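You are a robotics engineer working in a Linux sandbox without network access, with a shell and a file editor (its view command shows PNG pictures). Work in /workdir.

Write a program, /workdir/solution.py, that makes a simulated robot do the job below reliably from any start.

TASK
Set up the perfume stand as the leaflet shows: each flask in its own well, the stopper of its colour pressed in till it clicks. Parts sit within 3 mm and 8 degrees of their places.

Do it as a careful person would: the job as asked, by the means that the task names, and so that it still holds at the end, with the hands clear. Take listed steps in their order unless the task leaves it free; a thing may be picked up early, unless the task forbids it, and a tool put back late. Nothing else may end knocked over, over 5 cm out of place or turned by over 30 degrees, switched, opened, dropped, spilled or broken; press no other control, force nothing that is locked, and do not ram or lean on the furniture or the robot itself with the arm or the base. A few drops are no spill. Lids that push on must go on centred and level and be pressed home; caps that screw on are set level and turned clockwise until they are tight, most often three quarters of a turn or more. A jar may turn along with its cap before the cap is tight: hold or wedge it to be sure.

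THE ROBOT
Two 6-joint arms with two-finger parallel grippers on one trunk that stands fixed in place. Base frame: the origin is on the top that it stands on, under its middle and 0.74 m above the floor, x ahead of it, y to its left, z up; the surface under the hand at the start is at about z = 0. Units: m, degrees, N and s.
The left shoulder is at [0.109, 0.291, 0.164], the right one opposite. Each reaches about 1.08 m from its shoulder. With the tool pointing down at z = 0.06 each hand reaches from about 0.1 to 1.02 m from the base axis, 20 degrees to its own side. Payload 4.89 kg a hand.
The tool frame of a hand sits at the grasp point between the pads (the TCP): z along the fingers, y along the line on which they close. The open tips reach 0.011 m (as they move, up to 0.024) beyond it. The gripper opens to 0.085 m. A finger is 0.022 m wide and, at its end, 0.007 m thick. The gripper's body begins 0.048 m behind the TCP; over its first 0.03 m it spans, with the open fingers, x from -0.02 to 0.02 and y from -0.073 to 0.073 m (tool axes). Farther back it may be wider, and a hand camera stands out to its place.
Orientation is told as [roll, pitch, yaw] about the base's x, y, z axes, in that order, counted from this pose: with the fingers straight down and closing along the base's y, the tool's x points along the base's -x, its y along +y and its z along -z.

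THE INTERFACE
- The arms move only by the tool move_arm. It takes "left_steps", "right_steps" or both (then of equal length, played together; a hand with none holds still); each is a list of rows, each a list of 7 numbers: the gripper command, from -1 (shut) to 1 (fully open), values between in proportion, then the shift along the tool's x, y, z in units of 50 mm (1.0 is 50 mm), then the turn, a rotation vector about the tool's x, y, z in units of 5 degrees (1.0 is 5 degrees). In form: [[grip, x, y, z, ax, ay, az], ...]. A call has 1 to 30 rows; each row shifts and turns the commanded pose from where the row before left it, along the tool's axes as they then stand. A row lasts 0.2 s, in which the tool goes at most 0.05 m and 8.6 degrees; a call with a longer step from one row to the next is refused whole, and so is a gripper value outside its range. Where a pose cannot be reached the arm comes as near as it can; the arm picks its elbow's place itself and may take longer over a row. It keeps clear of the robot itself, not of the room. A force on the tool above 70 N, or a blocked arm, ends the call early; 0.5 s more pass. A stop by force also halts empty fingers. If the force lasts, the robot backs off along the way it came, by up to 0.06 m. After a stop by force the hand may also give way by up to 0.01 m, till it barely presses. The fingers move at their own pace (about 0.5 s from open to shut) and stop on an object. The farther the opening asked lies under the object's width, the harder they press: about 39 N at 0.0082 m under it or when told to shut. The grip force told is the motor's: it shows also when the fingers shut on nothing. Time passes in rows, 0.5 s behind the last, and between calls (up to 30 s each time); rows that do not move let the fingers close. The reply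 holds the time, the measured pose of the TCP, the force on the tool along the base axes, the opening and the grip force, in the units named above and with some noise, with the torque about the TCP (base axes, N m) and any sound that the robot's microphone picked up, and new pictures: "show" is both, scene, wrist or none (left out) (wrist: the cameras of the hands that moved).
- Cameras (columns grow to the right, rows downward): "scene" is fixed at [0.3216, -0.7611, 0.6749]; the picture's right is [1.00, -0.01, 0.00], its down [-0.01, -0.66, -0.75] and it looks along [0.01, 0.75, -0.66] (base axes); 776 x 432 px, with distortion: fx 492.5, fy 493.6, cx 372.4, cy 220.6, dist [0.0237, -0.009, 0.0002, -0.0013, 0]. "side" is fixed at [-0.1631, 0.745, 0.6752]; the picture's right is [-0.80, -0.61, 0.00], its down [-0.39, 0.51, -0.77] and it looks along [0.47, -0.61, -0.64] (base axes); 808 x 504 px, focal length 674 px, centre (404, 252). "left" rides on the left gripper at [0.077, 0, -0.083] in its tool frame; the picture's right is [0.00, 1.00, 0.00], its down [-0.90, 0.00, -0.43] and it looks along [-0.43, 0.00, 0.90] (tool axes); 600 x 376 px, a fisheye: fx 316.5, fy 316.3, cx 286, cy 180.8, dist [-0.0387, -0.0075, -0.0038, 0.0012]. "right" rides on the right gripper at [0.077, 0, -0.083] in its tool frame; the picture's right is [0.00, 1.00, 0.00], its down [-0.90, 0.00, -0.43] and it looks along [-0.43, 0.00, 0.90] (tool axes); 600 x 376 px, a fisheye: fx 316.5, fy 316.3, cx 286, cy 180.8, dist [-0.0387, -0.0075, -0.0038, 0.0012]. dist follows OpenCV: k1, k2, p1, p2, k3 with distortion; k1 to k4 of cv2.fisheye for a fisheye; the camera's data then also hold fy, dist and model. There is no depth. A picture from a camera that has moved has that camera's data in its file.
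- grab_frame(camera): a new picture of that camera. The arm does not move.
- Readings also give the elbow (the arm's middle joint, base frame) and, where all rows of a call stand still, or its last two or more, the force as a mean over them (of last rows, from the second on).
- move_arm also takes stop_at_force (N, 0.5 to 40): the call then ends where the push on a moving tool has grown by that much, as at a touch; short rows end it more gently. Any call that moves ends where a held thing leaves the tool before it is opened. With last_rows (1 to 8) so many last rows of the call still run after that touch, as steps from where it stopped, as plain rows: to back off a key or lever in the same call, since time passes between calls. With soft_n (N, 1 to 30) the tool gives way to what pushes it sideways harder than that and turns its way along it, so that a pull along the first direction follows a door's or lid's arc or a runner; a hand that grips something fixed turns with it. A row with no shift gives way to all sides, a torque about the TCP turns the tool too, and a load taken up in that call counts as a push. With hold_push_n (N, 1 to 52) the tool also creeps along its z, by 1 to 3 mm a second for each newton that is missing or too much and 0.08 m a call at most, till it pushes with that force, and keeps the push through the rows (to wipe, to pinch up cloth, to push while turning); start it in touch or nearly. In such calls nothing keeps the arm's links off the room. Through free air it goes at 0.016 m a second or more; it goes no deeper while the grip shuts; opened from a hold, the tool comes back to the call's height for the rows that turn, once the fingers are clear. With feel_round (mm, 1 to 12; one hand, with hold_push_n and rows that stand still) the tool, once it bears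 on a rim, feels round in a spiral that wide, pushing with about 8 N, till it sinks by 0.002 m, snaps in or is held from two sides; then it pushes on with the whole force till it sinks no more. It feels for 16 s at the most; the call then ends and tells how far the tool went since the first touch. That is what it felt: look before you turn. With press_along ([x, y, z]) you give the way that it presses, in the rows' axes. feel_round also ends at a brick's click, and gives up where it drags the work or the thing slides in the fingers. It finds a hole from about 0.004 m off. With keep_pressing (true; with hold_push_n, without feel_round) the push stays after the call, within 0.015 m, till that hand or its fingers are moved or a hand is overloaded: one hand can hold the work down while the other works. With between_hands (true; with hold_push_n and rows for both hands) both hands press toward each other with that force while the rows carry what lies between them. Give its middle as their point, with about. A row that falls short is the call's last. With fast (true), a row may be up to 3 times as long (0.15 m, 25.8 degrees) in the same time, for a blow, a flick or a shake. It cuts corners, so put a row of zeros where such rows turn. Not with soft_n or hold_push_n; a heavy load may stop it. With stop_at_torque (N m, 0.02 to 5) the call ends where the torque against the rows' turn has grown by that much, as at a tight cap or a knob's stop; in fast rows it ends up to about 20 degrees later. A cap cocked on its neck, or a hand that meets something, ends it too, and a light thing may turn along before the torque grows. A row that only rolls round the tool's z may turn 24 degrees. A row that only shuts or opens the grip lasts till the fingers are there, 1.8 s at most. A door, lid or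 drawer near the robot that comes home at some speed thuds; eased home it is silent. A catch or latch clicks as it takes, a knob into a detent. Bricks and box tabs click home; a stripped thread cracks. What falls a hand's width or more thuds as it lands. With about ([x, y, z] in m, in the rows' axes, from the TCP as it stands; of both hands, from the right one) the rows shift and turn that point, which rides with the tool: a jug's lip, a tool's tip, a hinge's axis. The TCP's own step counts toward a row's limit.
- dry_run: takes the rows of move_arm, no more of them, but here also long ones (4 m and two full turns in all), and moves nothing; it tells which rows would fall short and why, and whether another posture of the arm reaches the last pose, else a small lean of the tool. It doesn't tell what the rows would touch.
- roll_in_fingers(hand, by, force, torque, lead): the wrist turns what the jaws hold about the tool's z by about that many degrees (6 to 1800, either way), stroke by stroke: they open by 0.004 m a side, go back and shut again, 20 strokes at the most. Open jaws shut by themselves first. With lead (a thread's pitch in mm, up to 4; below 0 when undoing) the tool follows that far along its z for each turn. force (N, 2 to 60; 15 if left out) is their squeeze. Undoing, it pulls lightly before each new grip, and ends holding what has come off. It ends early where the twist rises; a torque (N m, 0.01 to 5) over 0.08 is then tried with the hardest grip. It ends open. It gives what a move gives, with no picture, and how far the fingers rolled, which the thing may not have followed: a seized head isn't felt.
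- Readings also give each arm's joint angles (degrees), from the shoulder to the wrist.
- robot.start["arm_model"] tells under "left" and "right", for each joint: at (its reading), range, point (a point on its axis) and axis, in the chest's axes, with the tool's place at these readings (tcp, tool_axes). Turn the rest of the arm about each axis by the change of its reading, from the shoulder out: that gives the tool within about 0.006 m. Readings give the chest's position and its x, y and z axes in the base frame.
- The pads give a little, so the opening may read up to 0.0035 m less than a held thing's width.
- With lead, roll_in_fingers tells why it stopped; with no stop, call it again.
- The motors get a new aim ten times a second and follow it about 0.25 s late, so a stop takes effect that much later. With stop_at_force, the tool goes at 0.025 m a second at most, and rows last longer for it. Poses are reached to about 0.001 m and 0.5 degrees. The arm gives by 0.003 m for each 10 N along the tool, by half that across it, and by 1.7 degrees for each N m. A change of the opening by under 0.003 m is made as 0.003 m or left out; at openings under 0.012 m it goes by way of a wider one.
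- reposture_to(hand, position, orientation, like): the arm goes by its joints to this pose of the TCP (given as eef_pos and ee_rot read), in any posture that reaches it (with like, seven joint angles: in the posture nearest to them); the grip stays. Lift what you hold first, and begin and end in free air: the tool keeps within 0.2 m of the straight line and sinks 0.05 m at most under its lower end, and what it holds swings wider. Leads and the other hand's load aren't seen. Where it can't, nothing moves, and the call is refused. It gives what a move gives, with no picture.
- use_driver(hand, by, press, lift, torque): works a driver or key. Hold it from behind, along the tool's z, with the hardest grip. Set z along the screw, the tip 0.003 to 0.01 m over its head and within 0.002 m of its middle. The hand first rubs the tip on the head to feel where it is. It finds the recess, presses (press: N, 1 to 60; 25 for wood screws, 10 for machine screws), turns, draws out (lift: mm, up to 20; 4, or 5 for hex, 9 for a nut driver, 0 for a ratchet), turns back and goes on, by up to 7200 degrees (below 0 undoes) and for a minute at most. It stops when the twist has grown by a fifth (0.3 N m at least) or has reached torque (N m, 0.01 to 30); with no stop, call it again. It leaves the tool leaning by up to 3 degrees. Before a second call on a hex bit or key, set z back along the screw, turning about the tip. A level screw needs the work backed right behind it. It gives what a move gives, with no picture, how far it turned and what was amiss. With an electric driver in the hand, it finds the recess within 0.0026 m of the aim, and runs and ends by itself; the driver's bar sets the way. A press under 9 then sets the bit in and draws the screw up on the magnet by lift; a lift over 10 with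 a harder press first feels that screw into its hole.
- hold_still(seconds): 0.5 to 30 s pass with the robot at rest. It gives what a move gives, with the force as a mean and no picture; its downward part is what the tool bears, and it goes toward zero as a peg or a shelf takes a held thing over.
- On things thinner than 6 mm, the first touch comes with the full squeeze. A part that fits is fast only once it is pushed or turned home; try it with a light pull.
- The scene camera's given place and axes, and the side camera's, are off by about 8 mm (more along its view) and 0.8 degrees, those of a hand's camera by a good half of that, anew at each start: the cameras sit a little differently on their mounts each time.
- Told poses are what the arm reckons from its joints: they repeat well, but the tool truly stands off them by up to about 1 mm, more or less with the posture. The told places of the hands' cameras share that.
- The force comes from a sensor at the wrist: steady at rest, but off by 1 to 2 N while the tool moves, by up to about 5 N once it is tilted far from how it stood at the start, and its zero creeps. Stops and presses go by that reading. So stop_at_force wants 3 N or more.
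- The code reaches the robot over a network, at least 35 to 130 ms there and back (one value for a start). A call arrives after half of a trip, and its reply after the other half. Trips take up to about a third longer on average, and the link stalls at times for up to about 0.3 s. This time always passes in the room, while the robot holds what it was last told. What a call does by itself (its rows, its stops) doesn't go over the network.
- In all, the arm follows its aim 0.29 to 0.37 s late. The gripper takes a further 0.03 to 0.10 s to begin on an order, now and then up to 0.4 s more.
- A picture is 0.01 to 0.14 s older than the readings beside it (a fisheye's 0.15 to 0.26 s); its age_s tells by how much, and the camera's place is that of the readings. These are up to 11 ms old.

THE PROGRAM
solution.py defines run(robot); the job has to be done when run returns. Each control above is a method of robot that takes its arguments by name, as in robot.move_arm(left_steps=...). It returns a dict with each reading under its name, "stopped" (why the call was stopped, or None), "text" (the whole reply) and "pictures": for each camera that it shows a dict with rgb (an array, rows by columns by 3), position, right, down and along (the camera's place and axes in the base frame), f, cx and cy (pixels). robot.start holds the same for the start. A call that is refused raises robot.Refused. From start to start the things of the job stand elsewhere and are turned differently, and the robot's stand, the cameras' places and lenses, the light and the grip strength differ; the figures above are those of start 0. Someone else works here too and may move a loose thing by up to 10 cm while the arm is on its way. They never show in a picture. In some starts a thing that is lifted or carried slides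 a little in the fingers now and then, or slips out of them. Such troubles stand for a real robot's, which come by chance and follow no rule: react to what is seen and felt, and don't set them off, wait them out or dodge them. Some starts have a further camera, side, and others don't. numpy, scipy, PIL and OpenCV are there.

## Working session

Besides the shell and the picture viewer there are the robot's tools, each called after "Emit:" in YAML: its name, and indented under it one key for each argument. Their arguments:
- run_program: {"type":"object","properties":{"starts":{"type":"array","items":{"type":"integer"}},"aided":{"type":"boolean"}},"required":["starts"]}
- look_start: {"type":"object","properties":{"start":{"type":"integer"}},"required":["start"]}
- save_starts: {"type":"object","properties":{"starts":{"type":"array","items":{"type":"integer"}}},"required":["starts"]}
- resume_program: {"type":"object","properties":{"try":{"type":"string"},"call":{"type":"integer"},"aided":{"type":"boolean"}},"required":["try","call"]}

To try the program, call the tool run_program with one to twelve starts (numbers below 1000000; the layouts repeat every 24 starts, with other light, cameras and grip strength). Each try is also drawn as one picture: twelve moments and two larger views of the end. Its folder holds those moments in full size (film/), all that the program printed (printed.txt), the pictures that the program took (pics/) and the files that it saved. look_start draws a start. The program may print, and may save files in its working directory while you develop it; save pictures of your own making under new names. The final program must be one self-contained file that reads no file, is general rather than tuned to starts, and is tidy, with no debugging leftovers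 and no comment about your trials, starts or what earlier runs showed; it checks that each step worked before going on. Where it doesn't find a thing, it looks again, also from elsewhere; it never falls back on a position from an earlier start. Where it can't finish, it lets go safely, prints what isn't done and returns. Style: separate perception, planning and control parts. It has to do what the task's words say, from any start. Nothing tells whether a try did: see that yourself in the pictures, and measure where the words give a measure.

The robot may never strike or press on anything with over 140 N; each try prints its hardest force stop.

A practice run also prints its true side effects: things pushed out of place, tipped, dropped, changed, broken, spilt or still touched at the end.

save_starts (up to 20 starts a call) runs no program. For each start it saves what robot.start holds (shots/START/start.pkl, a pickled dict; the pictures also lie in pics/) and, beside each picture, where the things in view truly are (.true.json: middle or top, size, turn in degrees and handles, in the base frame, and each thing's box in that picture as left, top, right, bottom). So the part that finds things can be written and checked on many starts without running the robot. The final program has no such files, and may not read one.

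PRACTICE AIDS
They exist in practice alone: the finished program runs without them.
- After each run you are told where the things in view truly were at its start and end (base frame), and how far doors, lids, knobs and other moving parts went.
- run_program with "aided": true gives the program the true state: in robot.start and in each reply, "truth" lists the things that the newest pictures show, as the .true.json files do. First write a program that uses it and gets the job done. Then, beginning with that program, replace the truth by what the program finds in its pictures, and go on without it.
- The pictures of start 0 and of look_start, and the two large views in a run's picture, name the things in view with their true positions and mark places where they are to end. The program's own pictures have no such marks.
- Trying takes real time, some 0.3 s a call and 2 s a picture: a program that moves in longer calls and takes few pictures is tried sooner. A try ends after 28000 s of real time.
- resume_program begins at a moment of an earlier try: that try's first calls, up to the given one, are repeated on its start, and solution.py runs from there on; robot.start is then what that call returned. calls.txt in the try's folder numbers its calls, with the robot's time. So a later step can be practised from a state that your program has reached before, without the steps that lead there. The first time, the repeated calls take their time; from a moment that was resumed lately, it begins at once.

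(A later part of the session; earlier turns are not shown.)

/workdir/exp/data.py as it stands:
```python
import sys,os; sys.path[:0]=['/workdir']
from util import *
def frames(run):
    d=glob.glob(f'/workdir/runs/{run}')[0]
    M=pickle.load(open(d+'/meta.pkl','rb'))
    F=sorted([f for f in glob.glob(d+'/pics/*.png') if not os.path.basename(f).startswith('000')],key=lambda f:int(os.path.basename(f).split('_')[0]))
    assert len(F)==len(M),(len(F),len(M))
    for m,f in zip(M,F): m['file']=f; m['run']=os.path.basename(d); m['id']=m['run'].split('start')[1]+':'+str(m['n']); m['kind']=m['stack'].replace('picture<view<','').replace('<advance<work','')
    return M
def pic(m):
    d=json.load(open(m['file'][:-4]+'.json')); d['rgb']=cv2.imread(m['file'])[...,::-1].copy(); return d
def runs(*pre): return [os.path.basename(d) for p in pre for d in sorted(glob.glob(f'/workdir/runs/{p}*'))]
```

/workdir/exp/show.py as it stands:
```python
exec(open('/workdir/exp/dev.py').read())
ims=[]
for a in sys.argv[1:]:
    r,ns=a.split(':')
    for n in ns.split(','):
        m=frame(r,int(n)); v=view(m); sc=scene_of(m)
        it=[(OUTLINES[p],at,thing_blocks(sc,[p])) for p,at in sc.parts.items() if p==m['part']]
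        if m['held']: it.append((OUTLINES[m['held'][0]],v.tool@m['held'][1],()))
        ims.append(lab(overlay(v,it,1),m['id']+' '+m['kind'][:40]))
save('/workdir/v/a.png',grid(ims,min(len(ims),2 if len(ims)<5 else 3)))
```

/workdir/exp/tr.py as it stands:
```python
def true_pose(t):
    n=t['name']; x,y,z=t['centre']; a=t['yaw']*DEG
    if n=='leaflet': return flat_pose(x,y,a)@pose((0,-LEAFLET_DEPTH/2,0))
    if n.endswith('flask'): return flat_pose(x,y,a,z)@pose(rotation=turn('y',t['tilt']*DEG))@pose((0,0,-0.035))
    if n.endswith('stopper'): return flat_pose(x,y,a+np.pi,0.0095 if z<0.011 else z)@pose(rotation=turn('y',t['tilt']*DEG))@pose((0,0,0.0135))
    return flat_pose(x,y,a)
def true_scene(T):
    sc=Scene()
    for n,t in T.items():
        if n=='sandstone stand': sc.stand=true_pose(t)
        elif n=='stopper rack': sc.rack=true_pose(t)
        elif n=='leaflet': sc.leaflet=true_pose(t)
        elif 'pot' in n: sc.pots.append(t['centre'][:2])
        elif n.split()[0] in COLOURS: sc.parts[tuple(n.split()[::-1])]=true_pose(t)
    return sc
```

```bash
cd /workdir && cat src/c_kin.py; cat exp/why.py; cat lg.sh
```

```text
# ======================================================================================
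# PLANNING
# ======================================================================================

# The right arm; the left one is its mirror image, with the same joint readings.
SHOULDER = np.array([0.06, -0.42, 0.164])
UPPER_ARM, FOREARM, WRIST_LINK, TOOL_LINK = 0.425, 0.392, 0.1, 0.242
UPPER_OFFSET, HOUSING_OFFSET, FOREARM_OFFSET, WRIST_OFFSET = 0.138, 0.165, 0.007, 0.134
JOINT_LOW = np.array([-135, -48, 16, -55, 28, -166]) * DEG
JOINT_HIGH = np.array([110, 100, 156, 235, 152, 166]) * DEG
PARKED = np.array([70, -5, 40, 35, 90, 0]) * DEG
MIRROR = np.diag([1.0, -1.0, 1.0, 1.0])
LINK_RADII = np.array([0.074, 0.07, 0.06, 0.062, 0.045, 0.048, 0.048, 0.046])
LINK_BALLS = ((1, [1.0]), (2, [0.3, 0.6, 1.0]), (3, [0, 0.5]), (4, np.linspace(0, 0.9, 8)),
              (5, [0, 0.35, 0.7]), (6, [-0.2, 0.15, 0.5]), (7, [-0.2, 0.1, 0.45]))

FRONT_WALL_X, SIDE_WALL_Y = 0.75, 0.68
ARM_MARGIN = 8 * MM


def arm_chain(hand, joints):
    """Tool poses (N, 4, 4) and the two ends of each link (N, 8, 2, 3)."""
    pan, lift, elbow, wrist, bend, roll = np.atleast_2d(joints).T[..., None]
    out = np.hstack([np.cos(pan), np.sin(pan), 0 * pan])
    side = np.cross(UP, out)
    pitch = lift + elbow - wrist
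    link = np.cos(pitch) * out - np.sin(pitch) * UP
    z = np.cos(bend) * side - np.sin(bend) * (np.sin(pitch) * out + np.cos(pitch) * UP)
    x = -np.cos(roll) * link - np.sin(roll) * np.cross(z, link)
    shoulder = SHOULDER + 0 * out
    knee = shoulder + UPPER_ARM * (np.sin(lift) * out + np.cos(lift) * UP)
    cuff = knee + FOREARM * (np.sin(lift + elbow) * out + np.cos(lift + elbow) * UP)
    centre = cuff + WRIST_OFFSET * side + WRIST_LINK * link
    links = np.array([(shoulder - 0.14 * UP, shoulder),
                      (shoulder, shoulder + HOUSING_OFFSET * side),
                      (shoulder + UPPER_OFFSET * side, knee + UPPER_OFFSET * side),
                      (knee + HOUSING_OFFSET * side, knee + FOREARM_OFFSET * side),
                      (knee + FOREARM_OFFSET * side, cuff + FOREARM_OFFSET * side),
                      (cuff + FOREARM_OFFSET * side, cuff + WRIST_OFFSET * side),
                      (cuff + WRIST_OFFSET * side, centre),
                      (centre, centre + 0.13 * z)]).transpose(2, 0, 1, 3)
    tools = np.tile(np.eye(4), (len(z), 1, 1))
    tools[:, :3] = np.stack([x, np.cross(z, x), z, centre + TOOL_LINK * z], axis=-1)
    if hand == "left":
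        return MIRROR @ tools @ MIRROR, links * [1, -1, 1]
    return tools, links


def arm_joints(hand, tools):
    """Joint angles (N, 6) of the elbow-up posture for tool poses; NaN where out of reach."""
    tools = np.reshape(tools, (-1, 4, 4))
    if hand == "left":
        tools = MIRROR @ tools @ MIRROR
    x, z = tools[:, :3, 0], tools[:, :3, 2]
    centre = tools[:, :3, 3] - TOOL_LINK * z - SHOULDER
    with np.errstate(invalid="ignore"):
        radius = np.hypot(centre[:, 0], centre[:, 1])
        pan = wrap(np.arctan2(centre[:, 1], centre[:, 0]) - np.arcsin(WRIST_OFFSET / radius))
        out = np.stack([np.cos(pan), np.sin(pan), 0 * pan], axis=1)
        bend = np.arccos(np.sum(z * np.cross(UP, out), axis=1))
        pitch = np.arctan2(-np.sum(z * out, axis=1), -z[:, 2])
        link = np.cos(pitch)[:, None] * out - np.sin(pitch)[:, None] * UP
        cuff = centre - WRIST_LINK * link
        ahead, above = np.sum(cuff * out, axis=1), cuff[:, 2]
        elbow = np.arccos((ahead**2 + above**2 - UPPER_ARM**2 - FOREARM**2)
                          / (2 * UPPER_ARM * FOREARM))
    lift = np.arctan2(ahead, above) - np.arctan2(FOREARM * np.sin(elbow),
                                                 UPPER_ARM + FOREARM * np.cos(elbow))
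    roll = np.arctan2(-np.sum(x * np.cross(z, link), axis=1), -np.sum(x * link, axis=1))
    return np.stack([pan, lift, elbow, lift + elbow - pitch, bend, roll], axis=1)


def joint_slack(joints):
    """How far (radians) postures keep from the joints' ends and the shoulder's singularity."""
    _, lift, elbow, wrist, _, _ = joints.T
    ahead = (UPPER_ARM * np.sin(lift) + FOREARM * np.sin(lift + elbow)
             + WRIST_LINK * np.cos(lift + elbow - wrist))
    slack = np.minimum(joints - JOINT_LOW, JOINT_HIGH - joints).min(axis=1)
    return np.nan_to_num(np.minimum(slack, 4 * (ahead - 0.09)), nan=-1.0)


def finger_tip(opening):
    """How far the fingertips stand beyond the TCP; they draw back as they open."""
    return min(FINGER_TIP, np.sqrt(0.057**2 - (opening / 2 - 0.0063) ** 2) - 0.033)


def hand_balls(opening):
    """Balls (x, y, z, radius) in the tool frame that cover the gripper and its camera."""
    half, tip = opening / 2 / MM, finger_tip(opening) / MM
    balls = [(0, 0, -76, 28), (0, 0, -116, 43), (0, 0, -150, 44), (-35, 0, -99, 29),
             (81, 0, -95, 26), (52, 0, -112, 15)]
    for side in (-1, 1):
        balls += [(x, side * (half + 3.3), tip - z, 3.6) for x in (-7.6, 0, 7.6) for z in (3.5, 10)]
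        balls += [(x, side * (half + 6.3), tip - z, 7) for x in (-4.5, 4.5) for z in (14, 23, 32)]
        balls += [(x, side * (half + y), tip - 53, 12) for x in (-8, 8) for y in (8, 22)]
        balls += [(0, side * (0.6 * half + 26), -50, 21), (0, side * (0.2 * half + 45), -70, 22)]
    return np.array(balls) * MM


def part_balls(part):
    """Balls in a part's own frame that cover it while it is carried."""
    kind, colour = part
    if kind == "stopper":
        return np.array([(0, 0, z, r) for z, r in ((9, 10), (-4, 11), (-20, 7), (-32, 4),
                                                   (-43, 4))]) * MM
    x, y = BODY_HALF[colour] - 7 * MM
    body = [(i * x, j * y, z * MM, 10 * MM) for i in (-1, 1) for j in (-1, 1) for z in (9, 23, 37)]
    return np.array(body + [(0, 0, 60 * MM, 12 * MM)])


def robot_blocks(hand, tool):
    """The post between the arms, and one arm as it stands."""
    ends = arm_chain(hand, arm_joints(hand, tool))[1][0]
    links = [rod(a, b, radius + 5 * MM) for (a, b), radius in zip(ends, LINK_RADII)]
    gripper = block(tool @ pose((0.022, 0, -0.06)), (0.07, 0.06, 0.07), 0.02)
    post = [block(pose((-0.008, 0, 0.088)), (0.08, 0.024, 0.01), 0.005),
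            block(pose(), (0.03, 0.03, 0.04), 0.022), rod((0, 0, 0.1), (-0.26, 0, 1.0), 0.025)]
    return links + [gripper] + post


class Space:
    """The room that one arm has, with its fingers at some opening and perhaps a part in them."""

    def __init__(self, hand, other_tool, things, opening, load=None):
        self.hand, self.things = hand, things
        self.robot = robot_blocks(other_hand(hand), other_tool)
        self.balls = hand_balls(opening)
        if load is not None:
            part, in_hand = load
            balls = part_balls(part)
            self.balls = np.vstack([self.balls, np.c_[apply(in_hand, balls[:, :3]), balls[:, 3]]])

    def clearance(self, joints):
        """The least distance from anything, for each posture; below 0 where it is not allowed."""
        joints = np.atleast_2d(joints)
        slack = joint_slack(joints)
        result = np.where(slack < 0, 0.1 * slack, 1.0)
        near = slack > -10 * DEG
        if near.any():
            result[near] = np.minimum(result[near], self._gaps(joints[near]))
        return result

    def clearance_at(self, tools):
        return self.clearance(arm_joints(self.hand, tools)).reshape(np.shape(tools)[:-2])

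    def _gaps(self, joints):
        tools, ends = arm_chain(self.hand, joints)
        links = np.concatenate([[link] * len(shares) for link, shares in LINK_BALLS])
        shares = np.concatenate([shares for _, shares in LINK_BALLS])[:, None]
        centres = np.concatenate([ends[:, links, 0] * (1 - shares) + ends[:, links, 1] * shares,
                                  apply(tools, self.balls[:, :3])], axis=1)
        radii = np.concatenate([LINK_RADII[links], self.balls[:, 3]])
        links = np.concatenate([links, [8] * len(self.balls)])
        bulky = radii > 14 * MM
        radii = radii + ARM_MARGIN * bulky
        gaps = np.minimum(block_gaps(self.things, centres, radii),
                          block_gaps(self.robot, centres, radii + ARM_MARGIN * ~bulky))
        table = centres[..., 2] - radii + np.where(radii < 8 * MM, 10 * MM, 0)
        walls = np.minimum(FRONT_WALL_X - centres[..., 0], SIDE_WALL_Y - centres[..., 1]) - radii
        least = np.minimum(gaps, np.minimum(table, walls)).min(axis=1)
        for link, first in ((0, 5), (1, 6), (2, 6), (4, 8)):
            chosen = links >= first
            start, span = ends[:, link, :1], ends[:, link, 1:] - ends[:, link, :1]
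            offset = centres[:, chosen] - start
            share = np.clip((offset * span).sum(-1) / (span * span).sum(-1), 0, 1)[..., None]
            apart = np.linalg.norm(offset - share * span, axis=-1) - radii[chosen]
            least = np.minimum(least, apart.min(axis=1) - LINK_RADII[link] - 5 * MM)
        return least

    def route(self, start, goal, rng, level=False):
        """Tool poses along a clear way between two poses. `level` keeps the tool's lean."""
        ends = arm_joints(self.hand, [start, goal])
        if not np.isfinite(ends).all():
            raise Setback("a pose is out of reach")
        for margin in (15 * MM, 6 * MM, 1 * MM):
            for count in (0, 40):
                nodes = np.vstack([ends, self._waypoints(start, goal, count, margin, rng, level)])
                path = self._shortest(nodes, margin)
                if path:
                    return arm_chain(self.hand, np.vstack(path))[0]
        raise Setback("no clear way for the arm")

    def _waypoints(self, start, goal, count, margin, rng, level):
        tools = [shifted(end, UP * rise) for end in (start, goal) for rise in (0.04, 0.1, 0.2)]
        for _ in range(count):
            end = (start, goal)[rng.integers(2)]
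            place = (start + rng.random() * (goal - start))[:3, 3] + rng.normal(0, 0.1, 3)
            place[2] = max(place[2], rng.uniform(0.15, 0.4))
            lean = end[:3, :3] if level or rng.random() < 0.5 else TOOL_DOWN
            tools.append(pose(place, turn("z", rng.normal(0, 1.0)) @ lean))
        joints = arm_joints(self.hand, tools)
        return joints[self.clearance(joints) > margin]

    def _sweep(self, first, last):
        """Postures from one to another, so close that each is well within one row's step."""
        probes = arm_chain(self.hand, np.linspace(first, last, 9))[0]
        steps = np.array([gap_between(a, b) for a, b in zip(probes, probes[1:])])
        count = int(np.ceil(8 * np.max(steps / [15 * MM, 3.5 * DEG]))) + 2
        return np.linspace(first, last, count)

    def _shortest(self, nodes, margin):
        """Shortest way from node 0 to node 1; legs are checked only once they are wanted."""
        ends = arm_chain(self.hand, nodes[:2])[0][:, :3, 3]
        end_gaps = self.clearance(nodes[:2]) - 0.5 * MM
        weights = np.array([1.5, 1.5, 1.0, 0.6, 0.6, 0.3])
        cost = np.linalg.norm((nodes[:, None] - nodes) * weights, axis=-1) + 0.05
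        legs = {}
        for _ in range(150):
            before = csgraph.dijkstra(cost, indices=1, return_predecessors=True)[1]
            if before[0] < 0:
                return None
            path = [0]
            while path[-1] != 1:
                path.append(before[path[-1]])
            for a, b in zip(path, path[1:]):
                if (a, b) in legs:
                    continue
                sweep = self._sweep(nodes[a], nodes[b])
                places = arm_chain(self.hand, sweep)[0][:, None, :3, 3]
                eased = (end_gaps + 0.1 * np.linalg.norm(places - ends, axis=-1)).min(axis=1)
                if (self.clearance(sweep) < np.minimum(margin, eased)).any():
                    cost[a, b] = cost[b, a] = 0
                    break
                legs[a, b] = sweep[1:]
            else:
                return [legs[leg] for leg in zip(path, path[1:])]
        return None


exec(open('/workdir/exp/dev.py').read())
m=frame(sys.argv[1],int(sys.argv[2])); sc=scene_of(m); p=m['part']; at=sc.parts[p]; print(p,at, sc.pots)
for h in HANDS:
  for g in grasps(p,at,False):
    if g.opening-g.width<0.0095 and g.width<0.03: continue
    J=arm_joints(h,[g.tool,shifted(g.tool,UP*.045)])
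    if not np.isfinite(J).all(): continue
    sp=free_space(sc,h,g.opening,[p]); e=Space(h,parked_tool(other_hand(h)),[],g.opening)
    print(h,f'{g.width*1000:.0f}',g.tool[:3,2],(J[0]/DEG).round(),'slack',(joint_slack(J)/DEG).round(),'self',e._gaps(J)*1000,'all',sp._gaps(J)*1000)
#!/bin/bash
# usage: lg.sh run [from to]
awk -v a=${2:-0} -v b=${3:-99999} '/^[0-9]/{n=$1} /^  #/{if(n>=a&&n<=b) print n $0}' /workdir/runs/*$1/log.txt
```

```bash
cd /workdir && ./lg.sh 017_start52 270 520 | cut -c1-190
```

```text
273  # track_part orange stopper v=1 q=[0.65 0.  ] [0.306, -0.117, 0.009] tilt 90 err [0.1, 0.4, -0.5] dtilt -0
277  # track_part orange stopper v=1 q=[0.65 0.  ] [0.306, -0.117, 0.009] tilt 90 err [-0.2, 0.4, -0.5] dtilt -0
280  # track_part orange stopper v=1 q=[0.61 0.  ] [0.306, -0.117, 0.009] tilt 90 err [-0.3, 0.1, -0.5] dtilt -0
286  # track_held orange stopper q=[0.62 0.62] [0.306, -0.117, 0.055] tilt 90 err [0.1, 0.0, -0.6] dtilt -0 prior  [0.0, -0.0, -0.6] dtilt 0
289  # track_held orange stopper q=[0.59 0.59] [0.317, 0.192, 0.135] tilt 0 err [0.2, 0.2, -0.0] dtilt 0 prior  [0.2, 0.0, -0.2] dtilt 0
289  # track_stand q=0.47 [0.304, 0.157] err [-1.5, -0.2] 0.2
301  # head_shows orange stopper v=1 0.81
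301  # track_part orange stopper v=1 q=[0.4 0. ] [0.317, 0.191, 0.091] tilt 0 err [0.3, -0.2, -0.5] dtilt 0
311  # head_shows orange stopper v=1 0.81
311  # track_part orange stopper v=1 q=[0.45 0.  ] [0.318, 0.191, 0.089] tilt 0 err [-0.5, 0.6, -0.6] dtilt 0
314  # track_part red stopper v=1 q=[0.61 0.  ] [0.231, -0.285, 0.009] tilt 90 err [-0.3, 0.5, -0.5] dtilt -0
314  # PRINT Setback: no hand can take the red stopper.
323  # track_part red stopper v=1 q=[0.59 0.  ] [0.231, -0.285, 0.009] tilt 90 err [-0.2, 0.4, -0.5] dtilt -0
323  # PRINT Setback: no hand can take the red stopper.
331  # track_part red stopper v=1 q=[0.61 0.  ] [0.231, -0.285, 0.009] tilt 90 err [-0.4, 0.5, -0.5] dtilt -0
331  # PRINT Setback: no hand can take the red stopper.
339  # track_part red stopper v=1 q=[0.6 0. ] [0.231, -0.284, 0.009] tilt 90 err [-0.4, 0.7, -0.5] dtilt -0
339  # PRINT Setback: no hand can take the red stopper.
347  # track_part blue stopper v=1 q=[0.64 0.  ] [0.141, -0.264, 0.009] tilt 90 err [-0.1, 0.5, -0.5] dtilt -0
347  # PRINT Setback: no hand can take the blue stopper.
356  # track_part blue stopper v=1 q=[0.65 0.  ] [0.141, -0.264, 0.009] tilt 90 err [-0.0, 0.4, -0.5] dtilt -0
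356  # PRINT Setback: no hand can take the blue stopper.
365  # track_part blue stopper v=1 q=[0.64 0.  ] [0.141, -0.264, 0.009] tilt 90 err [-0.2, 0.4, -0.5] dtilt -0
365  # PRINT Setback: no hand can take the blue stopper.
374  # track_part blue stopper v=1 q=[0.65 0.  ] [0.141, -0.263, 0.009] tilt 90 err [-0.1, 0.6, -0.5] dtilt -0
374  # PRINT Setback: no hand can take the blue stopper.
383  # track_part red stopper v=1 q=[0.66 0.  ] [0.231, -0.285, 0.009] tilt 90 err [-0.3, 0.4, -0.5] dtilt -0
400  # update_boxes q=0.48 [0.306, 0.158] err [0.0, 1.0] 0.3 [0.154, -0.245] err [0.4, 0.4] 0.0
403  # track_part red stopper v=1 q=[0.64 0.  ] [0.231, -0.285, 0.009] tilt 90 err [-0.4, 0.4, -0.5] dtilt -0
408  # track_part red stopper v=1 q=[0.69 0.  ] [0.231, -0.284, 0.009] tilt 90 err [-0.4, 0.8, -0.5] dtilt -0
411  # track_part red stopper v=1 q=[0.68 0.  ] [0.231, -0.284, 0.009] tilt 90 err [-0.2, 0.7, -0.5] dtilt -0
417  # track_held red stopper q=[0.57 0.57] [0.23, -0.285, 0.055] tilt 90 err [-0.5, 0.4, -0.0] dtilt -0 prior  [-0.1, 0.6, -0.0] dtilt 0
422  # track_held red stopper q=[0.53 0.55] [0.325, 0.262, 0.135] tilt 1 err [0.5, 0.5, 0.1] dtilt 1 prior  [1.1, 0.4, 0.0] dtilt 0
422  # track_stand q=0.45 [0.306, 0.156] err [0.3, -0.9] 0.3
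434  # head_shows red stopper v=1 0.75
434  # track_part red stopper v=1 q=[0.51 0.  ] [0.326, 0.26, 0.09] tilt 0 err [-0.1, 0.2, -1.1] dtilt 0
444  # head_shows red stopper v=1 0.72
444  # track_part red stopper v=1 q=[0.49 0.  ] [0.326, 0.26, 0.089] tilt 0 err [0.4, -0.1, -0.8] dtilt 0
456  # track_part blue stopper v=3 q=[0.57 0.  ] [0.119, -0.269, 0.01] tilt 89 err [0.1, 0.5, -0.4] dtilt -1
471  # update_boxes q=0.49 [0.306, 0.158] err [0.2, 1.5] 0.3 [0.175, -0.24] err [-0.6, 0.0] 0.3
475  # track_part blue stopper v=1 q=[0.68 0.  ] [0.119, -0.269, 0.009] tilt 90 err [-0.1, 0.6, -0.5] dtilt -0
479  # track_part blue stopper v=1 q=[0.51 0.  ] [0.119, -0.269, 0.009] tilt 90 err [-0.0, 0.7, -0.5] dtilt -0
482  # track_part blue stopper v=1 q=[0.42 0.  ] [0.119, -0.27, 0.009] tilt 90 err [0.1, 0.4, -0.5] dtilt -0
494  # track_part blue stopper v=1 q=[0.67 0.  ] [0.316, -0.253, 0.009] tilt 90 err [-0.4, 0.2, 0.5] dtilt -0
499  # track_part blue stopper v=1 q=[0.68 0.  ] [0.316, -0.253, 0.009] tilt 90 err [-0.1, 0.4, 0.5] dtilt -0
502  # track_part blue stopper v=1 q=[0.69 0.  ] [0.316, -0.253, 0.009] tilt 90 err [-0.2, 0.1, 0.5] dtilt -0
508  # track_held blue stopper q=[0.65 0.65] [0.316, -0.253, 0.053] tilt 90 err [-0.4, -0.0, -0.3] dtilt -0 prior  [-0.1, 0.0, -0.3] dtilt -0
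512  # track_held blue stopper q=[0.58 0.59] [0.302, 0.053, 0.135] tilt 0 err [0.0, -0.0, -0.4] dtilt 0 prior  [-0.2, 0.1, -0.0] dtilt 0
512  # track_stand q=0.50 [0.305, 0.157] err [-0.6, -0.2] 0.3
```

```bash
cd /workdir && export OMP_NUM_THREADS=1 && python exp/show.py 017_start52:314,347,403,456 && cat exp/dev.py && tail -30 runs/*017_start52/printed.txt | cut -c1-200; ls runs/*017_start52
```

```text
exec(open('/workdir/exp/data.py').read())
import time
for f in sorted(glob.glob('/workdir/src/[a-d]*.py'))+['/workdir/exp/tr.py']: exec(compile(open(f).read(),f,'exec'))
np.set_printoptions(precision=2,suppress=True,linewidth=200)
def tool_of(m,h=None):
    h=h or m['cam']; return pose(m['read'][h+'_eef_pos'],Rotation.from_euler('xyz',m['read'][h+'_ee_rot'],degrees=True).as_matrix()@TOOL_DOWN)
CAL=pickle.load(open('/workdir/exp/cal.pkl','rb')) if os.path.exists('/workdir/exp/cal.pkl') else {}
def view(m,mount=None):
    return View(pic(m),mount or Mount(m['mount'] if 'mount' in m else CAL[m['run'],m['cam']][0]),tool_of(m),m['read'][m['cam']+'_grip_width'])
def overlay(v,items,k=1,box=None):
    im=np.clip(v.rgb,0,255).astype(np.uint8); o=np.zeros(2)
    if box is not None:
        c=np.round(v.project(box[0])).astype(int); r=box[1]; o=c-r; im=cv2.warpAffine(im,np.float32([[1,0,-o[0]],[0,1,-o[1]]]),(2*r,2*r))
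    im=up(im,k)
    for outline,at,bl in items:
        for p in Edges(v,outline,at,bl).pixels: cv2.circle(im,tuple(np.int32(((p-o+.5)*k-.5)*16).tolist()),8,(0,255,255),-1,16,4)
    return im
def everything(*p): return [m for r in runs(*(p or ('012','013'))) for m in frames(r)]
def frame(run,n): return [m for m in frames('*'+run) if m['n']==n][0]
def scene_of(m): return Scene(**m['scene'])
314 Setback: no hand can take the red stopper.
323 Setback: no hand can take the red stopper.
331 Setback: no hand can take the red stopper.
339 Setback: no hand can take the red stopper.
347 Setback: no hand can take the blue stopper.
356 Setback: no hand can take the blue stopper.
365 Setback: no hand can take the blue stopper.
374 Setback: no hand can take the blue stopper.
543 The perfume stand is set up.
calls.txt
film
film.png
log.txt
meta.pkl
pics
printed.txt
solution.py
```

View /workdir/v/a.png

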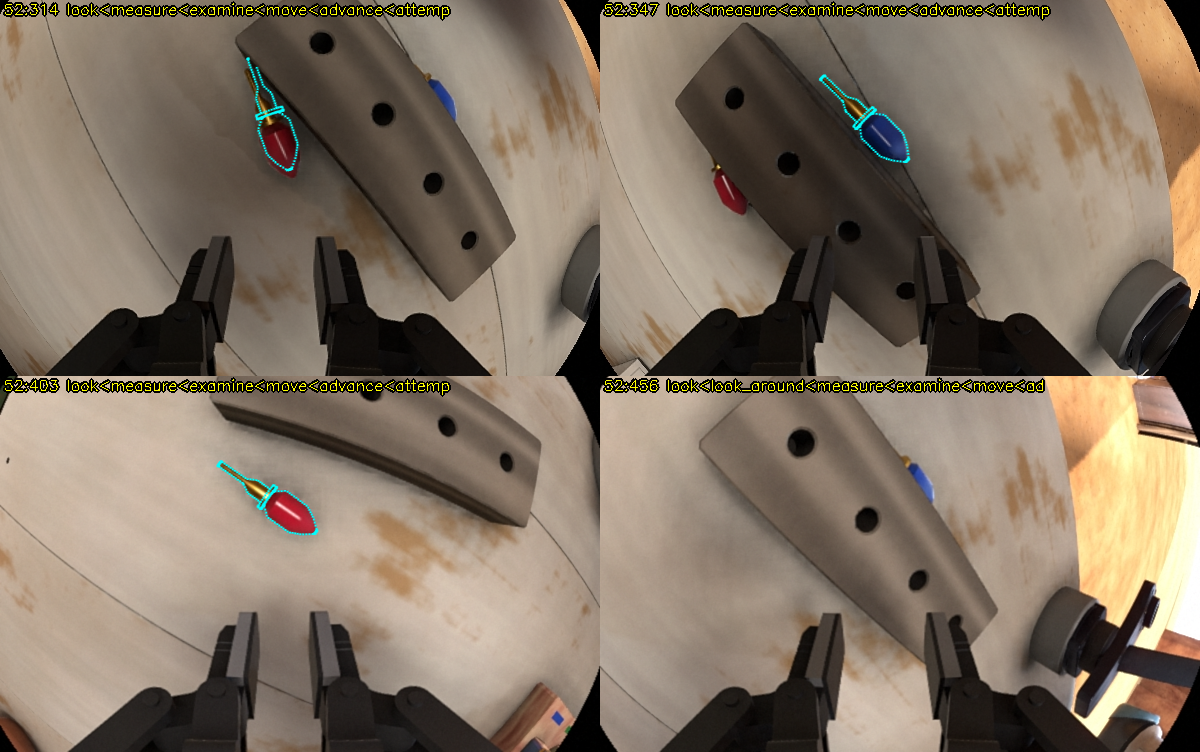

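```bash
cd /workdir && export OMP_NUM_THREADS=1 && python exp/why.py 017_start52 347 | cut -c1-170 | awk 'NR<6 || /^right 66|^left 66/'; python exp/why.py 017_start52 314 | cut -c1-170 | awk 'NR<6 || /^right (66|19)/'
```

```text
('stopper', 'blue') [[ 0.9   0.35 -0.27  0.14]
 [ 0.25  0.1   0.96 -0.25]
 [ 0.36 -0.93  0.    0.01]
 [ 0.    0.    0.    1.  ]] [array([0.67, 0.62]), array([ 0.65, -0.46])]
left 19 [ 0.24 -0.88 -0.41] [ 71.  53. 120. 239.  86. 178.] slack [-12. -12.] self [-57.38 -61.  ] all [-57.38 -61.  ]
left 66 [-0.  0. -1.] [ 72.  38.  89. 127.  90.  88.] slack [38. 38.] self [16.56 19.07] all [-5.42 11.56]
left 66 [-0.  0. -1.] [ 72.  38.  89. 127.  90.  88.] slack [38. 38.] self [16.56 16.17] all [-0.44 12.  ]
left 66 [-0.  0. -1.] [ 72.  38.  89. 127.  90.  87.] slack [38. 38.] self [16.56 21.97] all [-7.   11.56]
left 66 [-0.33 -0.09 -0.94] [ 65.  38.  91. 125.  70.  80.] slack [42. 42.] self [15.85 40.76] all [-7.   10.85]
left 66 [ 0.33  0.09 -0.94] [ 79.  41.  86. 125. 110.  95.] slack [31. 31.] self [10.52  6.13] all [-3.6   6.13]
left 66 [-0.62 -0.17 -0.77] [ 59.  40.  91. 118.  52.  70.] slack [24. 24.] self [15.8  51.24] all [-7.83 11.27]
left 66 [ 0.62  0.17 -0.77] [ 85.  46.  81. 118. 129. 104.] slack [23. 23.] self [-39.21 -35.37] all [-39.21 -35.37]
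left 66 [-0.79 -0.22 -0.57] [ 55.  44.  89. 107.  39.  58.] slack [11. 11.] self [12.58 51.93] all [-18.85  11.37]
left 66 [ 0.79  0.22 -0.57] [ 89.  51.  77. 109. 143. 114.] slack [9. 9.] self [-83.11 -64.58] all [-83.11 -64.58]
left 66 [-0.  0. -1.] [ 72.  38.  89. 127.  90. -92.] slack [38. 38.] self [16.56 32.81] all [-5.42 11.56]
left 66 [-0.  0. -1.] [ 72.  38.  89. 127.  90. -93.] slack [38. 38.] self [16.56 37.07] all [-7.   11.56]
left 66 [-0.  0. -1.] [ 72.  38.  89. 127.  90. -92.] slack [38. 38.] self [16.56 28.61] all [-0.44 12.  ]
left 66 [-0.33 -0.09 -0.94] [  65.   38.   91.  125.   70. -100.] slack [42. 42.] self [15.85 47.93] all [-7.   10.85]
left 66 [ 0.33  0.09 -0.94] [ 79.  41.  86. 125. 110. -85.] slack [31. 31.] self [10.52 10.87] all [-3.6  10.87]
left 66 [-0.62 -0.17 -0.77] [  59.   40.   91.  118.   52. -110.] slack [24. 24.] self [ 9.58 51.24] all [-7.83 11.27]
left 66 [ 0.62  0.17 -0.77] [ 85.  46.  81. 118. 129. -76.] slack [23. 23.] self [-39.21 -35.37] all [-39.21 -35.37]
left 66 [-0.79 -0.22 -0.57] [  55.   44.   89.  107.   39. -122.] slack [11. 11.] self [-24.39  20.61] all [-24.39  11.37]
left 66 [ 0.79  0.22 -0.57] [ 89.  51.  77. 109. 143. -66.] slack [9. 9.] self [-83.11 -64.58] all [-83.11 -64.58]
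right 66 [-0.  0. -1.] [ 13. -56. 167. 111.  90.  -2.] slack [-11. -13.] self [-50.57 -75.07] all [-50.57 -75.07]
right 66 [-0.  0. -1.] [ 13. -59. 167. 108.  90.  -2.] slack [-11. -15.] self [-53.43 -80.27] all [-53.43 -80.27]
right 66 [-0.  0. -1.] [ 14. -53. 167. 113.  90.  -2.] slack [-11. -11.] self [-47.42 -69.89] all [-47.42 -69.89]
right 66 [-0.33 -0.09 -0.94] [ 14. -25. 158. 113.  90.  -1.] slack [-2.  4.] self [-28.08 -29.17] all [-28.08 -29.17]
right 66 [-0.62 -0.17 -0.77] [ 15.  -4. 148. 104.  91.  -1.] slack [ 8. 12.] self [12.6  14.88] all [-7.83 11.27]
right 66 [ 0.62  0.17 -0.77] [  42. -158.  173.   51.  107.   21.] slack [-110.  -71.] self [-301.11 -109.81] all [-301.11 -109.81]
right 66 [-0.79 -0.22 -0.57] [ 15.  10. 141.  95.  91.  -0.] slack [15. 18.] self [12.58 47.26] all [-18.85  11.37]
right 66 [-0.  0. -1.] [ 13. -56. 167. 111.  90. 178.] slack [-12. -13.] self [-41.63 -32.19] all [-41.63 -32.19]
right 66 [-0.  0. -1.] [ 14. -53. 167. 113.  90. 178.] slack [-12. -12.] self [-41.54 -27.  ] all [-41.54 -27.  ]
right 66 [-0.  0. -1.] [ 13. -59. 167. 108.  90. 178.] slack [-12. -15.] self [-41.42 -37.41] all [-41.42 -37.41]
right 66 [-0.33 -0.09 -0.94] [ 14. -25. 158. 113.  90. 179.] slack [-13. -13.] self [14.87 10.03] all [-7.   10.03]
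right 66 [-0.62 -0.17 -0.77] [ 15.  -4. 148. 104.  91. 179.] slack [-13. -13.] self [ 9.58 46.33] all [-7.83 11.27]
right 66 [ 0.62  0.17 -0.77] [  42. -158.  173.   51.  107. -159.] slack [-110.  -71.] self [-301.11 -109.81] all [-301.11 -109.81]
right 66 [-0.79 -0.22 -0.57] [ 15.  10. 141.  95.  91. 180.] slack [-14. -14.] self [-24.39  20.61] all [-24.39  11.37]
('stopper', 'red') [[-0.65  0.74  0.19  0.23]
 [ 0.13 -0.14  0.98 -0.28]
 [ 0.75  0.66  0.    0.01]
 [ 0.    0.    0.    1.  ]] [array([0.67, 0.62]), array([ 0.65, -0.46])]
left 19 [-0.17 -0.9  -0.41] [ 50.  53. 112. 220.  45. 154.] slack [12. 12.] self [-34.21  10.79] all [-61.   -62.39]
right 19 [-0.17 -0.9  -0.41] [ 42.  24. 128.  91. 124. -17.] slack [28. 28.] self [-7.1  30.38] all [-24.01   8.03]
right 19 [-0.16 -0.84 -0.52] [ 41.  19. 131.  97. 122. -22.] slack [25. 27.] self [ 7.52 29.13] all [-19.03   8.24]
right 19 [-0.15 -0.77 -0.62] [ 39.  13. 135. 104. 121. -27.] slack [21. 23.] self [13.39 29.14] all [-12.94   8.39]
right 19 [-0.13 -0.69 -0.71] [ 37.   8. 139. 110. 118. -33.] slack [17. 20.] self [13.45 30.63] all [-10.23   8.45]
right 19 [-0.12 -0.6  -0.79] [ 34.   3. 142. 116. 116. -38.] slack [14. 17.] self [13.45 33.84] all [-7.    8.45]
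right 19 [-0.1  -0.51 -0.86] [ 31.  -2. 146. 122. 113. -44.] slack [10. 13.] self [13.36 38.97] all [-7.    8.36]
right 19 [-0.08 -0.4  -0.91] [ 27.  -7. 150. 127. 109. -50.] slack [ 6. 10.] self [13.21 46.25] all [-7.    8.24]
right 19 [-0.09 -0.49 -0.87] [ 30.  -3. 147. 123. 112. -45.] slack [ 9. 13.] self [13.35 39.88] all [-7.    8.35]
right 19 [-0.09 -0.49 -0.87] [ 30.  -3. 147. 123. 112. 135.] slack [ 9. 13.] self [13.35 58.35] all [-7.    8.35]
right 19 [-0.05 -0.25 -0.97] [ 20. -14. 155. 132. 103. -58.] slack [1. 6.] self [12.9  57.57] all [-7.    8.02]
right 19 [-0.05 -0.25 -0.97] [ 20. -14. 155. 132. 103. 122.] slack [1. 6.] self [12.9  57.57] all [-7.    8.02]
right 19 [ 0.  0. -1.] [  3. -29. 162. 133.  90. -76.] slack [-6. -1.] self [-19.12  18.52] all [-19.12   7.15]
right 19 [ 0.  0. -1.] [  3. -29. 162. 133.  90. 104.] slack [-6. -1.] self [-19.12  18.52] all [-19.12   7.15]
right 19 [ 0.05  0.25 -0.97] [ -23.  -57.  166.  106.   75. -103.] slack [-10. -14.] self [-36.77 -42.9 ] all [-36.77 -42.9 ]
right 19 [ 0.05  0.25 -0.97] [-23. -57. 166. 106.  75.  77.] slack [-10. -14.] self [-36.77 -42.9 ] all [-36.77 -42.9 ]
right 19 [ 0.09  0.49 -0.87] [ -58.  -81.  164.   60.   70. -141.] slack [-33. -30.] self [ -98.24 -104.24] all [ -98.24 -104.24]
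right 19 [ 0.09  0.49 -0.87] [-58. -81. 164.  60.  70.  39.] slack [-33. -30.] self [ -98.24 -104.24] all [ -98.24 -104.24]
right 19 [ 0.13  0.69 -0.71] [ -86.  -82.  166.   40.   80. -170.] slack [-34. -31.] self [-121.02 -101.63] all [-121.02 -101.63]
right 19 [ 0.13  0.69 -0.71] [-86. -82. 166.  40.  80.  10.] slack [-34. -31.] self [-121.02 -101.63] all [-121.02 -101.63]
right 66 [ 0.  0. -1.] [ -1. -33. 164. 131.  90.  10.] slack [-8. -2.] self [-29.09 -23.39] all [-29.09 -23.39]
right 66 [ 0.  0. -1.] [ -1. -34. 164. 130.  90.  10.] slack [-8. -2.] self [-30.98 -27.53] all [-30.98 -27.53]
right 66 [ 0.  0. -1.] [ -1. -31. 164. 132.  90.  10.] slack [-8. -2.] self [-27.05 -19.21] all [-27.05 -19.21]
right 66 [-0.34  0.06 -0.94] [ -5. -16. 153. 118.  88.   6.] slack [3. 7.] self [11.16 10.42] all [-3.65 10.42]
right 66 [ 0.34 -0.06 -0.94] [  8. -41. 174. 152.  96.  18.] slack [-18. -11.] self [-98.14 -47.3 ] all [-98.14 -47.3 ]
right 66 [-0.63  0.12 -0.77] [ -6.   1. 143. 104.  87.   4.] slack [13. 16.] self [15.8 49.9] all [-3.6  10.91]
right 66 [-0.8   0.16 -0.57] [ -7.  13. 136.  94.  86.   2.] slack [20. 22.] self [12.58 57.58] all [-3.6  10.25]
right 66 [ 0.  0. -1.] [  -1.  -33.  164.  131.   90. -170.] slack [-8. -4.] self [-29.09  10.56] all [-29.09  10.56]
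right 66 [ 0.  0. -1.] [  -1.  -31.  164.  132.   90. -170.] slack [-8. -4.] self [-27.05  11.91] all [-27.05  11.56]
right 66 [ 0.  0. -1.] [  -1.  -34.  164.  130.   90. -170.] slack [-8. -4.] self [-30.98   9.33] all [-30.98   9.33]
right 66 [-0.34  0.06 -0.94] [  -5.  -16.  153.  118.   88. -174.] slack [-8. -8.] self [15.85 50.19] all [-3.65 11.54]
right 66 [ 0.34 -0.06 -0.94] [   8.  -41.  174.  152.   96. -162.] slack [-18. -11.] self [-98.14 -47.3 ] all [-98.14 -47.3 ]
right 66 [-0.63  0.12 -0.77] [  -6.    1.  143.  104.   87. -176.] slack [-10. -10.] self [ 9.58 54.58] all [-3.6  10.91]
right 66 [-0.8   0.16 -0.57] [  -7.   13.  136.   94.   86. -178.] slack [-12. -12.] self [-24.39  20.61] all [-24.39  10.25]
```

```bash
cd /workdir && ./lg.sh 017_start52 0 270 | grep -E "read_scene|update_boxes|find_part|rack" | cut -c1-260 | head -20; ls runs | grep -E "start(4|28)$"; for r in $(ls runs | grep -E "start(4|28)$"); do echo $r; cat runs/$r/printed.txt | cut -c1-150 | tail -8; grep -c make_room runs/$r/log.txt; done; grep -l make_room runs/*/log.txt
```

```text
81  # update_boxes q=0.82 [0.306, 0.157] err [-0.3, -0.1] 0.3 [0.176, -0.24] err [-0.7, -0.3] -0.0
81  # find_part blue stopper [0.37, 0.12, 0.06, 0.08, 0.34] [0.141, -0.263, 0.009] tilt 90 err [-0.5, 1.0, -0.5] dtilt -0
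81  # find_part green stopper [0.5, 0.15, 0.17, 0.08, 0.08] [0.411, -0.098, 0.009] tilt 90 err [0.4, 0.3, -0.5] dtilt -0
81  # find_part orange stopper [0.23, 0.44, 0.17, 0.15, 0.09] [0.236, -0.046, 0.009] tilt 90 err [-0.4, 0.7, -0.5] dtilt -0
81  # find_part red stopper [0.42, 0.08, 0.07, 0.17, 0.08] [0.228, -0.289, 0.009] tilt 90 err [-3.0, -4.3, -0.5] dtilt -0
81  # find_part blue flask [0.07, 0.31, 0.05, 0.05, 0.1] [0.162, 0.1, 0.035] tilt 0 err [-1.2, -1.1, 0.0] dtilt 0
81  # find_part green flask [0.44, 0.16, 0.1, 0.4, 0.16] [0.399, 0.493, 0.035] tilt 0 err [-0.4, 0.6, 0.0] dtilt 0
81  # find_part orange flask [0.48, 0.25, 0.1, 0.48, 0.06] [0.096, 0.057, 0.035] tilt 0 err [-0.9, -1.0, 0.0] dtilt 0
81  # find_part red flask [0.12, 0.35, 0.08, 0.34, 0.04] [0.26, 0.388, 0.035] tilt 0 err [-0.2, -0.7, 0.0] dtilt 0
85  # track_part blue flask v=1 q=[0.62 0.  ] [0.163, 0.102, 0.035] tilt 0 err [0.2, 0.6, 0.0] dtilt 0
89  # track_part blue flask v=1 q=[0.55 0.  ] [0.163, 0.102, 0.035] tilt 0 err [0.0, 0.5, 0.0] dtilt 0
92  # track_part blue flask v=1 q=[0.6 0. ] [0.163, 0.101, 0.035] tilt 0 err [0.1, 0.5, 0.0] dtilt 0
98  # track_held blue flask q=[0.59 0.58] [0.163, 0.101, 0.07] tilt 0 err [-0.2, -0.1, -0.3] dtilt 0 prior  [-0.2, -0.2, -0.1] dtilt 0
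101  # track_held blue flask q=[0.59 0.62] [0.301, 0.052, 0.089] tilt 0 err [-0.7, 0.6, 0.4] dtilt 0 prior  [-0.7, 0.6, -0.1] dtilt 0
101  # track_stand q=0.73 [0.305, 0.157] err [-0.5, 0.2] 0.2
111  # track_part blue flask v=1 q=[0.8 0. ] [0.301, 0.051, 0.054] tilt 0 err [0.0, 0.3, -0.0] dtilt 0
115  # track_part green flask v=1 q=[0.45 0.  ] [0.399, 0.492, 0.035] tilt 0 err [-0.2, 0.1, 0.0] dtilt 0
120  # track_part green flask v=1 q=[0.44 0.  ] [0.398, 0.492, 0.035] tilt 0 err [-0.5, 0.1, 0.0] dtilt 0
123  # track_part green flask v=1 q=[0.52 0.  ] [0.399, 0.492, 0.035] tilt 0 err [-0.1, -0.1, 0.0] dtilt 0
129  # track_held green flask q=[0.56 0.56] [0.399, 0.492, 0.07] tilt 1 err [-0.3, 0.4, -0.7] dtilt -0 prior  [-0.4, 0.3, -0.4] dtilt -0
013_start28
013_start28
  slid 156 ('flask', 'red') [-1.1 -1.6 -0. ] tilt 1 yaw 52.0 52
Trying again: the red flask does not come to rest over its place.
Stopped: the right arm fell short.
Not done: red flask, red stopper, orange stopper, green stopper, blue stopper.
0
runs/012_start6/log.txt
runs/017_start52/log.txt
runs/017_start54/log.txt
```

```bash
cd /workdir && cat src/b3_things.py
```

```text
# ---- finding and following the things

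def best_of(fits):
    """The one with the highest score among (pose, score) pairs."""
    return max(fits, key=lambda fit: fit[1], default=(None, 0.0))


def find_fixture(views, name, ignored=()):
    """The pose on the table, and the score, of the stand, the rack or the leaflet."""
    search = ColourSearch(views, PATCHES[name], ignored=ignored)
    poses = [np.eye(4)]
    for patch in search.patches[:2]:
        middle = patch.inside.mean(axis=0)
        for seed in search.seeds(patch, middle[2:], 5 + 20 // len(views)):
            poses += [flat_pose(*seed[:2], yaw * DEG, seed[2]) @ pose(-middle) for yaw in range(0, 360, 2)]
    at, _ = search.refine(poses[search.score(np.array(poses)).argmax()], flat_spread(12 * MM, 3 * DEG))
    return search.refine(at, flat_spread(4 * MM, 1.5 * DEG))


def calibrate(views, stand):
    """Finds how one hand's camera sits from its views of the stand's bars; gives the stand's pose."""
    def sighting(view, at, reach):
        edges = Edges(view, bar_outline, at, ())
        offsets, weights = edges.match(reach)
        return edges, edges.pixels + offsets[:, None] * edges.normals, np.sqrt(weights)

    def misfit(values):
        views[0].mount.offset = pose(values[:3], Rotation.from_rotvec(values[3:6]).as_matrix())
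        at = stand @ flat_pose(*values[6:])
        errors = [weights * ((edges.view.project(apply(at, edges.model)) - seen) * edges.normals).sum(1)
                  for edges, seen, weights in sightings]
        return np.concatenate(errors + [values[:3] / 0.01, values[3:6] / 0.01])

    sightings, values = [], np.zeros(9)
    for view in views:
        at, _ = find_fixture([view], "stand")
        at, score = ColourSearch([view], PATCHES["stand"]).refine(at, (0.006, 0.006, 0.012, 0, 0, 0.01))
        at, quality = fit_outline([view], bar_outline, at, [0.01] * 3 + [0.03] * 3, trials=0)
        if score > 0.3 and quality > 0.3:
            sightings.append(sighting(view, at, 1.0))
    if len(sightings) < 3:
        raise Setback("the stand's bars are not seen well")
    for reach in (2.0, 1.0, 1.0):
        values = optimize.least_squares(misfit, values, x_scale=0.001, loss="soft_l1", f_scale=0.5).x
        misfit(values)
        sightings = [sighting(edges.view, stand @ flat_pose(*values[6:]), reach) for edges, *_ in sightings]
    return stand @ flat_pose(*values[6:])


def clutter(scene):
    """The leaflet and the pots, whose colours could be taken for a part's."""
    return thing_blocks(replace(scene, stand=None, rack=None, parts={}))


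def find_pots(views, scene):
    search, pots = ColourSearch(views, PATCHES["pot"], ignored=thing_blocks(scene)), []
    axes = [np.arange(middle - half, middle + half, 0.02) for middle, half in zip(TABLE_MIDDLE, TABLE_HALF)]
    places = np.array(list(itertools.product(*axes)))
    scores = search.score(np.array([pose((x, y, 0)) for x, y in places]))
    while scores.max() > 0.25:
        pots.append(places[scores.argmax()])
        scores[np.linalg.norm(places - pots[-1], axis=1) < 0.15] = 0
    return pots


def read_landmarks(views):
    """A scene with the stand and the leaflet, which can be made out before the cameras are calibrated."""
    fits = {name: find_fixture(views, name) for name in ("stand", "leaflet")}
    scene = Scene(**{name: at for name, (at, score) in fits.items() if score > 0.14})
    if scene.stand is None:
        raise Setback("the stand is not found")
    return scene


def read_scene(views):
    scene = read_landmarks(views)
    update_boxes(views, scene)
    scene.pots = find_pots(views, scene)
    for part in PARTS[::-1]:
        if (at := find_part(views, scene, part)) is not None:
            scene.parts[part] = at
    return scene


def update_boxes(views, scene):
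    """Notes where the stand and the rack now are, as far as the views show them."""
    def fit_bars(at):
        loaded = replace(scene, parts=dict(scene.parts))
        loaded.move_stand(at)
        best = sorted(views, key=lambda view: -Edges(view, bar_outline, at, ()).lengths.sum())[:4]
        return fit_outline(best, bar_outline, at, flat_spread(6 * MM, 1.5 * DEG), thing_blocks(loaded, ["stand"]))

    stand, quality = best_of(map(fit_bars, (scene.stand, find_fixture(views, "stand", clutter(scene))[0])))
    update_boxes.debug = quality
    if quality > 0.35:
        scene.move_stand(stand)
    rack, score = find_fixture(views, "rack", thing_blocks(scene, ["rack"]))
    if score > 0.42:
        scene.rack = rack


def part_search(views, scene, part):
    kind, colour = part
    twin = ("stopper" if kind == "flask" else "flask", colour)
    alike = [block(scene.stand @ pose((WELL_X[colour], BAR_Y, STAND_TOP)), (*BAR_HALF, 0), MM)]
    if twin in scene.parts:
        alike += part_blocks(twin, scene.parts[twin])
    return ColourSearch(views, PATCHES[part], thing_blocks(scene, [part]), clutter(scene) + alike)


def head_shows(views, part, at):
    """Whether the views show a stopper's colour where its head would be."""
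    head = apply(at[None], PATCHES[part][0].inside)
    head_shows.debug = ColourSearch(views, PATCHES[part]).share(part[1], head)[0]
    return ColourSearch(views, PATCHES[part]).share(part[1], head)[0] > 0.4


def find_part(views, scene, part):
    """The rough pose of a part that may be anywhere, in views from several sides; or None."""
    search, fits = part_search(views, scene, part), []
    middle = search.patches[0].inside.mean(axis=0)

    def best_near(point, turns, resting=True):
        spread = np.array(flat_spread(10 * MM, 20 * DEG) if resting else [10 * MM] * 3 + [20 * DEG] * 3)
        for scale in (1.0, 0.6):
            poses = [pose(point, axes) @ pose(-middle) for axes in turns]
            poses = np.array([scene.settled(part, at) for at in poses] if resting else poses)
            at, score = search.refine(poses[search.score(poses).argmax()], scale * spread, middle)
            point = apply(at, [middle])[0]
        return at, score

    any_turns = Rotation.random(200, 0).as_matrix()
    for seed in search.seeds(search.patches[0], np.arange(0.01, 0.12, 0.01), 5):
        free, free_score = best_near(seed, any_turns, resting=False)
        rest, score = best_near(seed, any_turns[:100])
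        if part[0] == "flask":
            upright = best_near(seed, [turn("z", yaw * DEG) for yaw in range(0, 180, 15)])
            rest, score = best_of([upright, (rest, 0.75 * score)])
        fits.append((rest, score) if score > (0.6 if part[0] == "flask" else 0.75) * free_score else (free, free_score / 2))
    at, score = best_of(fits)
    find_part.debug = fits
    return at if score > 0.1 else None


def fit_part(views, scene, part, at, shift):
    """Fits a part's outline in the ways that it is free to move; gives the pose and the fit's quality."""
    spread = flat_spread(shift, 8 * DEG)
    if len(views) > 1:
        spread = [4 * MM] * 3 + [8 * DEG] * 3
    elif part[0] == "stopper" and at[2, 2] > 0.9:
        spread = (2 * MM, 2 * MM, 4 * MM, 0, 0, 0)
    return fit_outline(views, OUTLINES[part], at, spread, thing_blocks(scene, [part]), pose(middle_of(part, at)))


def track_part(views, scene, part, at):
    """The exact pose of a part that is within a few millimetres of `at`, or None."""
    at, quality = fit_part(views, scene, part, at, 4 * MM)
    track_part.debug = quality, 0
    if part[0] == "stopper" and at[2, 2] > 0.9:
        quality *= head_shows(views, part, at)
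    return at if quality > (0.27 if part[0] == "flask" and at[2, 2] < 0.9 else 0.32) else None


def measure_part(views, scene, part, at):
    """The exact pose of a part that is only roughly at `at`, or None."""
    if at[2, 2] < 0.9:
        search = ColourSearch(views, PATCHES[part], thing_blocks(scene, [part]))
        at, _ = search.refine(at, flat_spread(12 * MM, 20 * DEG), search.patches[0].inside.mean(axis=0))
    starts = [at]
    if part[0] == "flask":
        starts = [at @ flat_pose(0, 0, spin * DEG) for spin in range(0, 360 // SYMMETRY[part[1]], 15)]
        if scene.rests(part, at):
            starts = [scene.settled(part, shifted(start, UP * (level - start[2, 3])))
                      for start in starts for level in (WELL_FLOOR, STAND_TOP)]
    at, _ = best_of(fit_part(views, scene, part, start, 9 * MM) for start in starts)
    at = track_part(views, scene, part, at)
    return scene.settled(part, at) if at is not None and scene.rests(part, at) else at


def track_stand(view, scene, held):
    """The stand's exact pose, from its bars or, under a held stopper, from that one's flask; or None."""
    part, in_hand = held
    blocks = part_blocks(part, view.tool @ in_hand)
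    if part[0] == "flask":
        stand, quality = fit_outline([view], bar_outline, scene.stand, flat_spread(4 * MM, DEG),
                                     blocks + thing_blocks(scene, ["stand"]), scene.home(part))
    else:
        flask = "flask", part[1]
        at = scene.parts[flask]
        found, quality = fit_outline([view], OUTLINES[flask], at, flat_spread(4 * MM, 0),
                                     blocks + thing_blocks(scene, [flask]))
        stand = shifted(scene.stand, (found - at)[:3, 3])
    track_stand.debug = quality
    return stand if quality > 0.25 else None


def track_held(view, part, in_hand):
    """How a part now sits in the fingers, or None. It may have slid and turned between the pads."""
    at, closing = view.tool @ in_hand, view.tool[:3, 1]
    across = unit(np.cross(closing, at[:3, 2]) + 1e-3 * view.tool[:3, 0])
    pivot = pose(apply(view.tool, [UP * (FINGER_TIP - 7 * MM)])[0],
                 np.stack([across, closing, np.cross(across, closing)], axis=1))
    seen_across = 1 - (across @ unit(pivot[:3, 3] - view.eye)) ** 2
    spread = np.array([4 * MM * seen_across, MM, 7 * MM, 1.5 * DEG, 6 * DEG, 7 * DEG * (part[0] == "flask")])
    still = fit_outline([view], OUTLINES[part], at, spread * (0, 1, 0.1, 1, 0, 0.3), (), pivot, 200)
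    slid, quality = fit_outline([view], OUTLINES[part], at, spread, (), pivot, 5000)
    track_held.debug = still[1], quality
    at, quality = best_of([still, (slid, 0.88 * quality)])
    return np.linalg.inv(view.tool) @ at if quality > 0.25 else None
```

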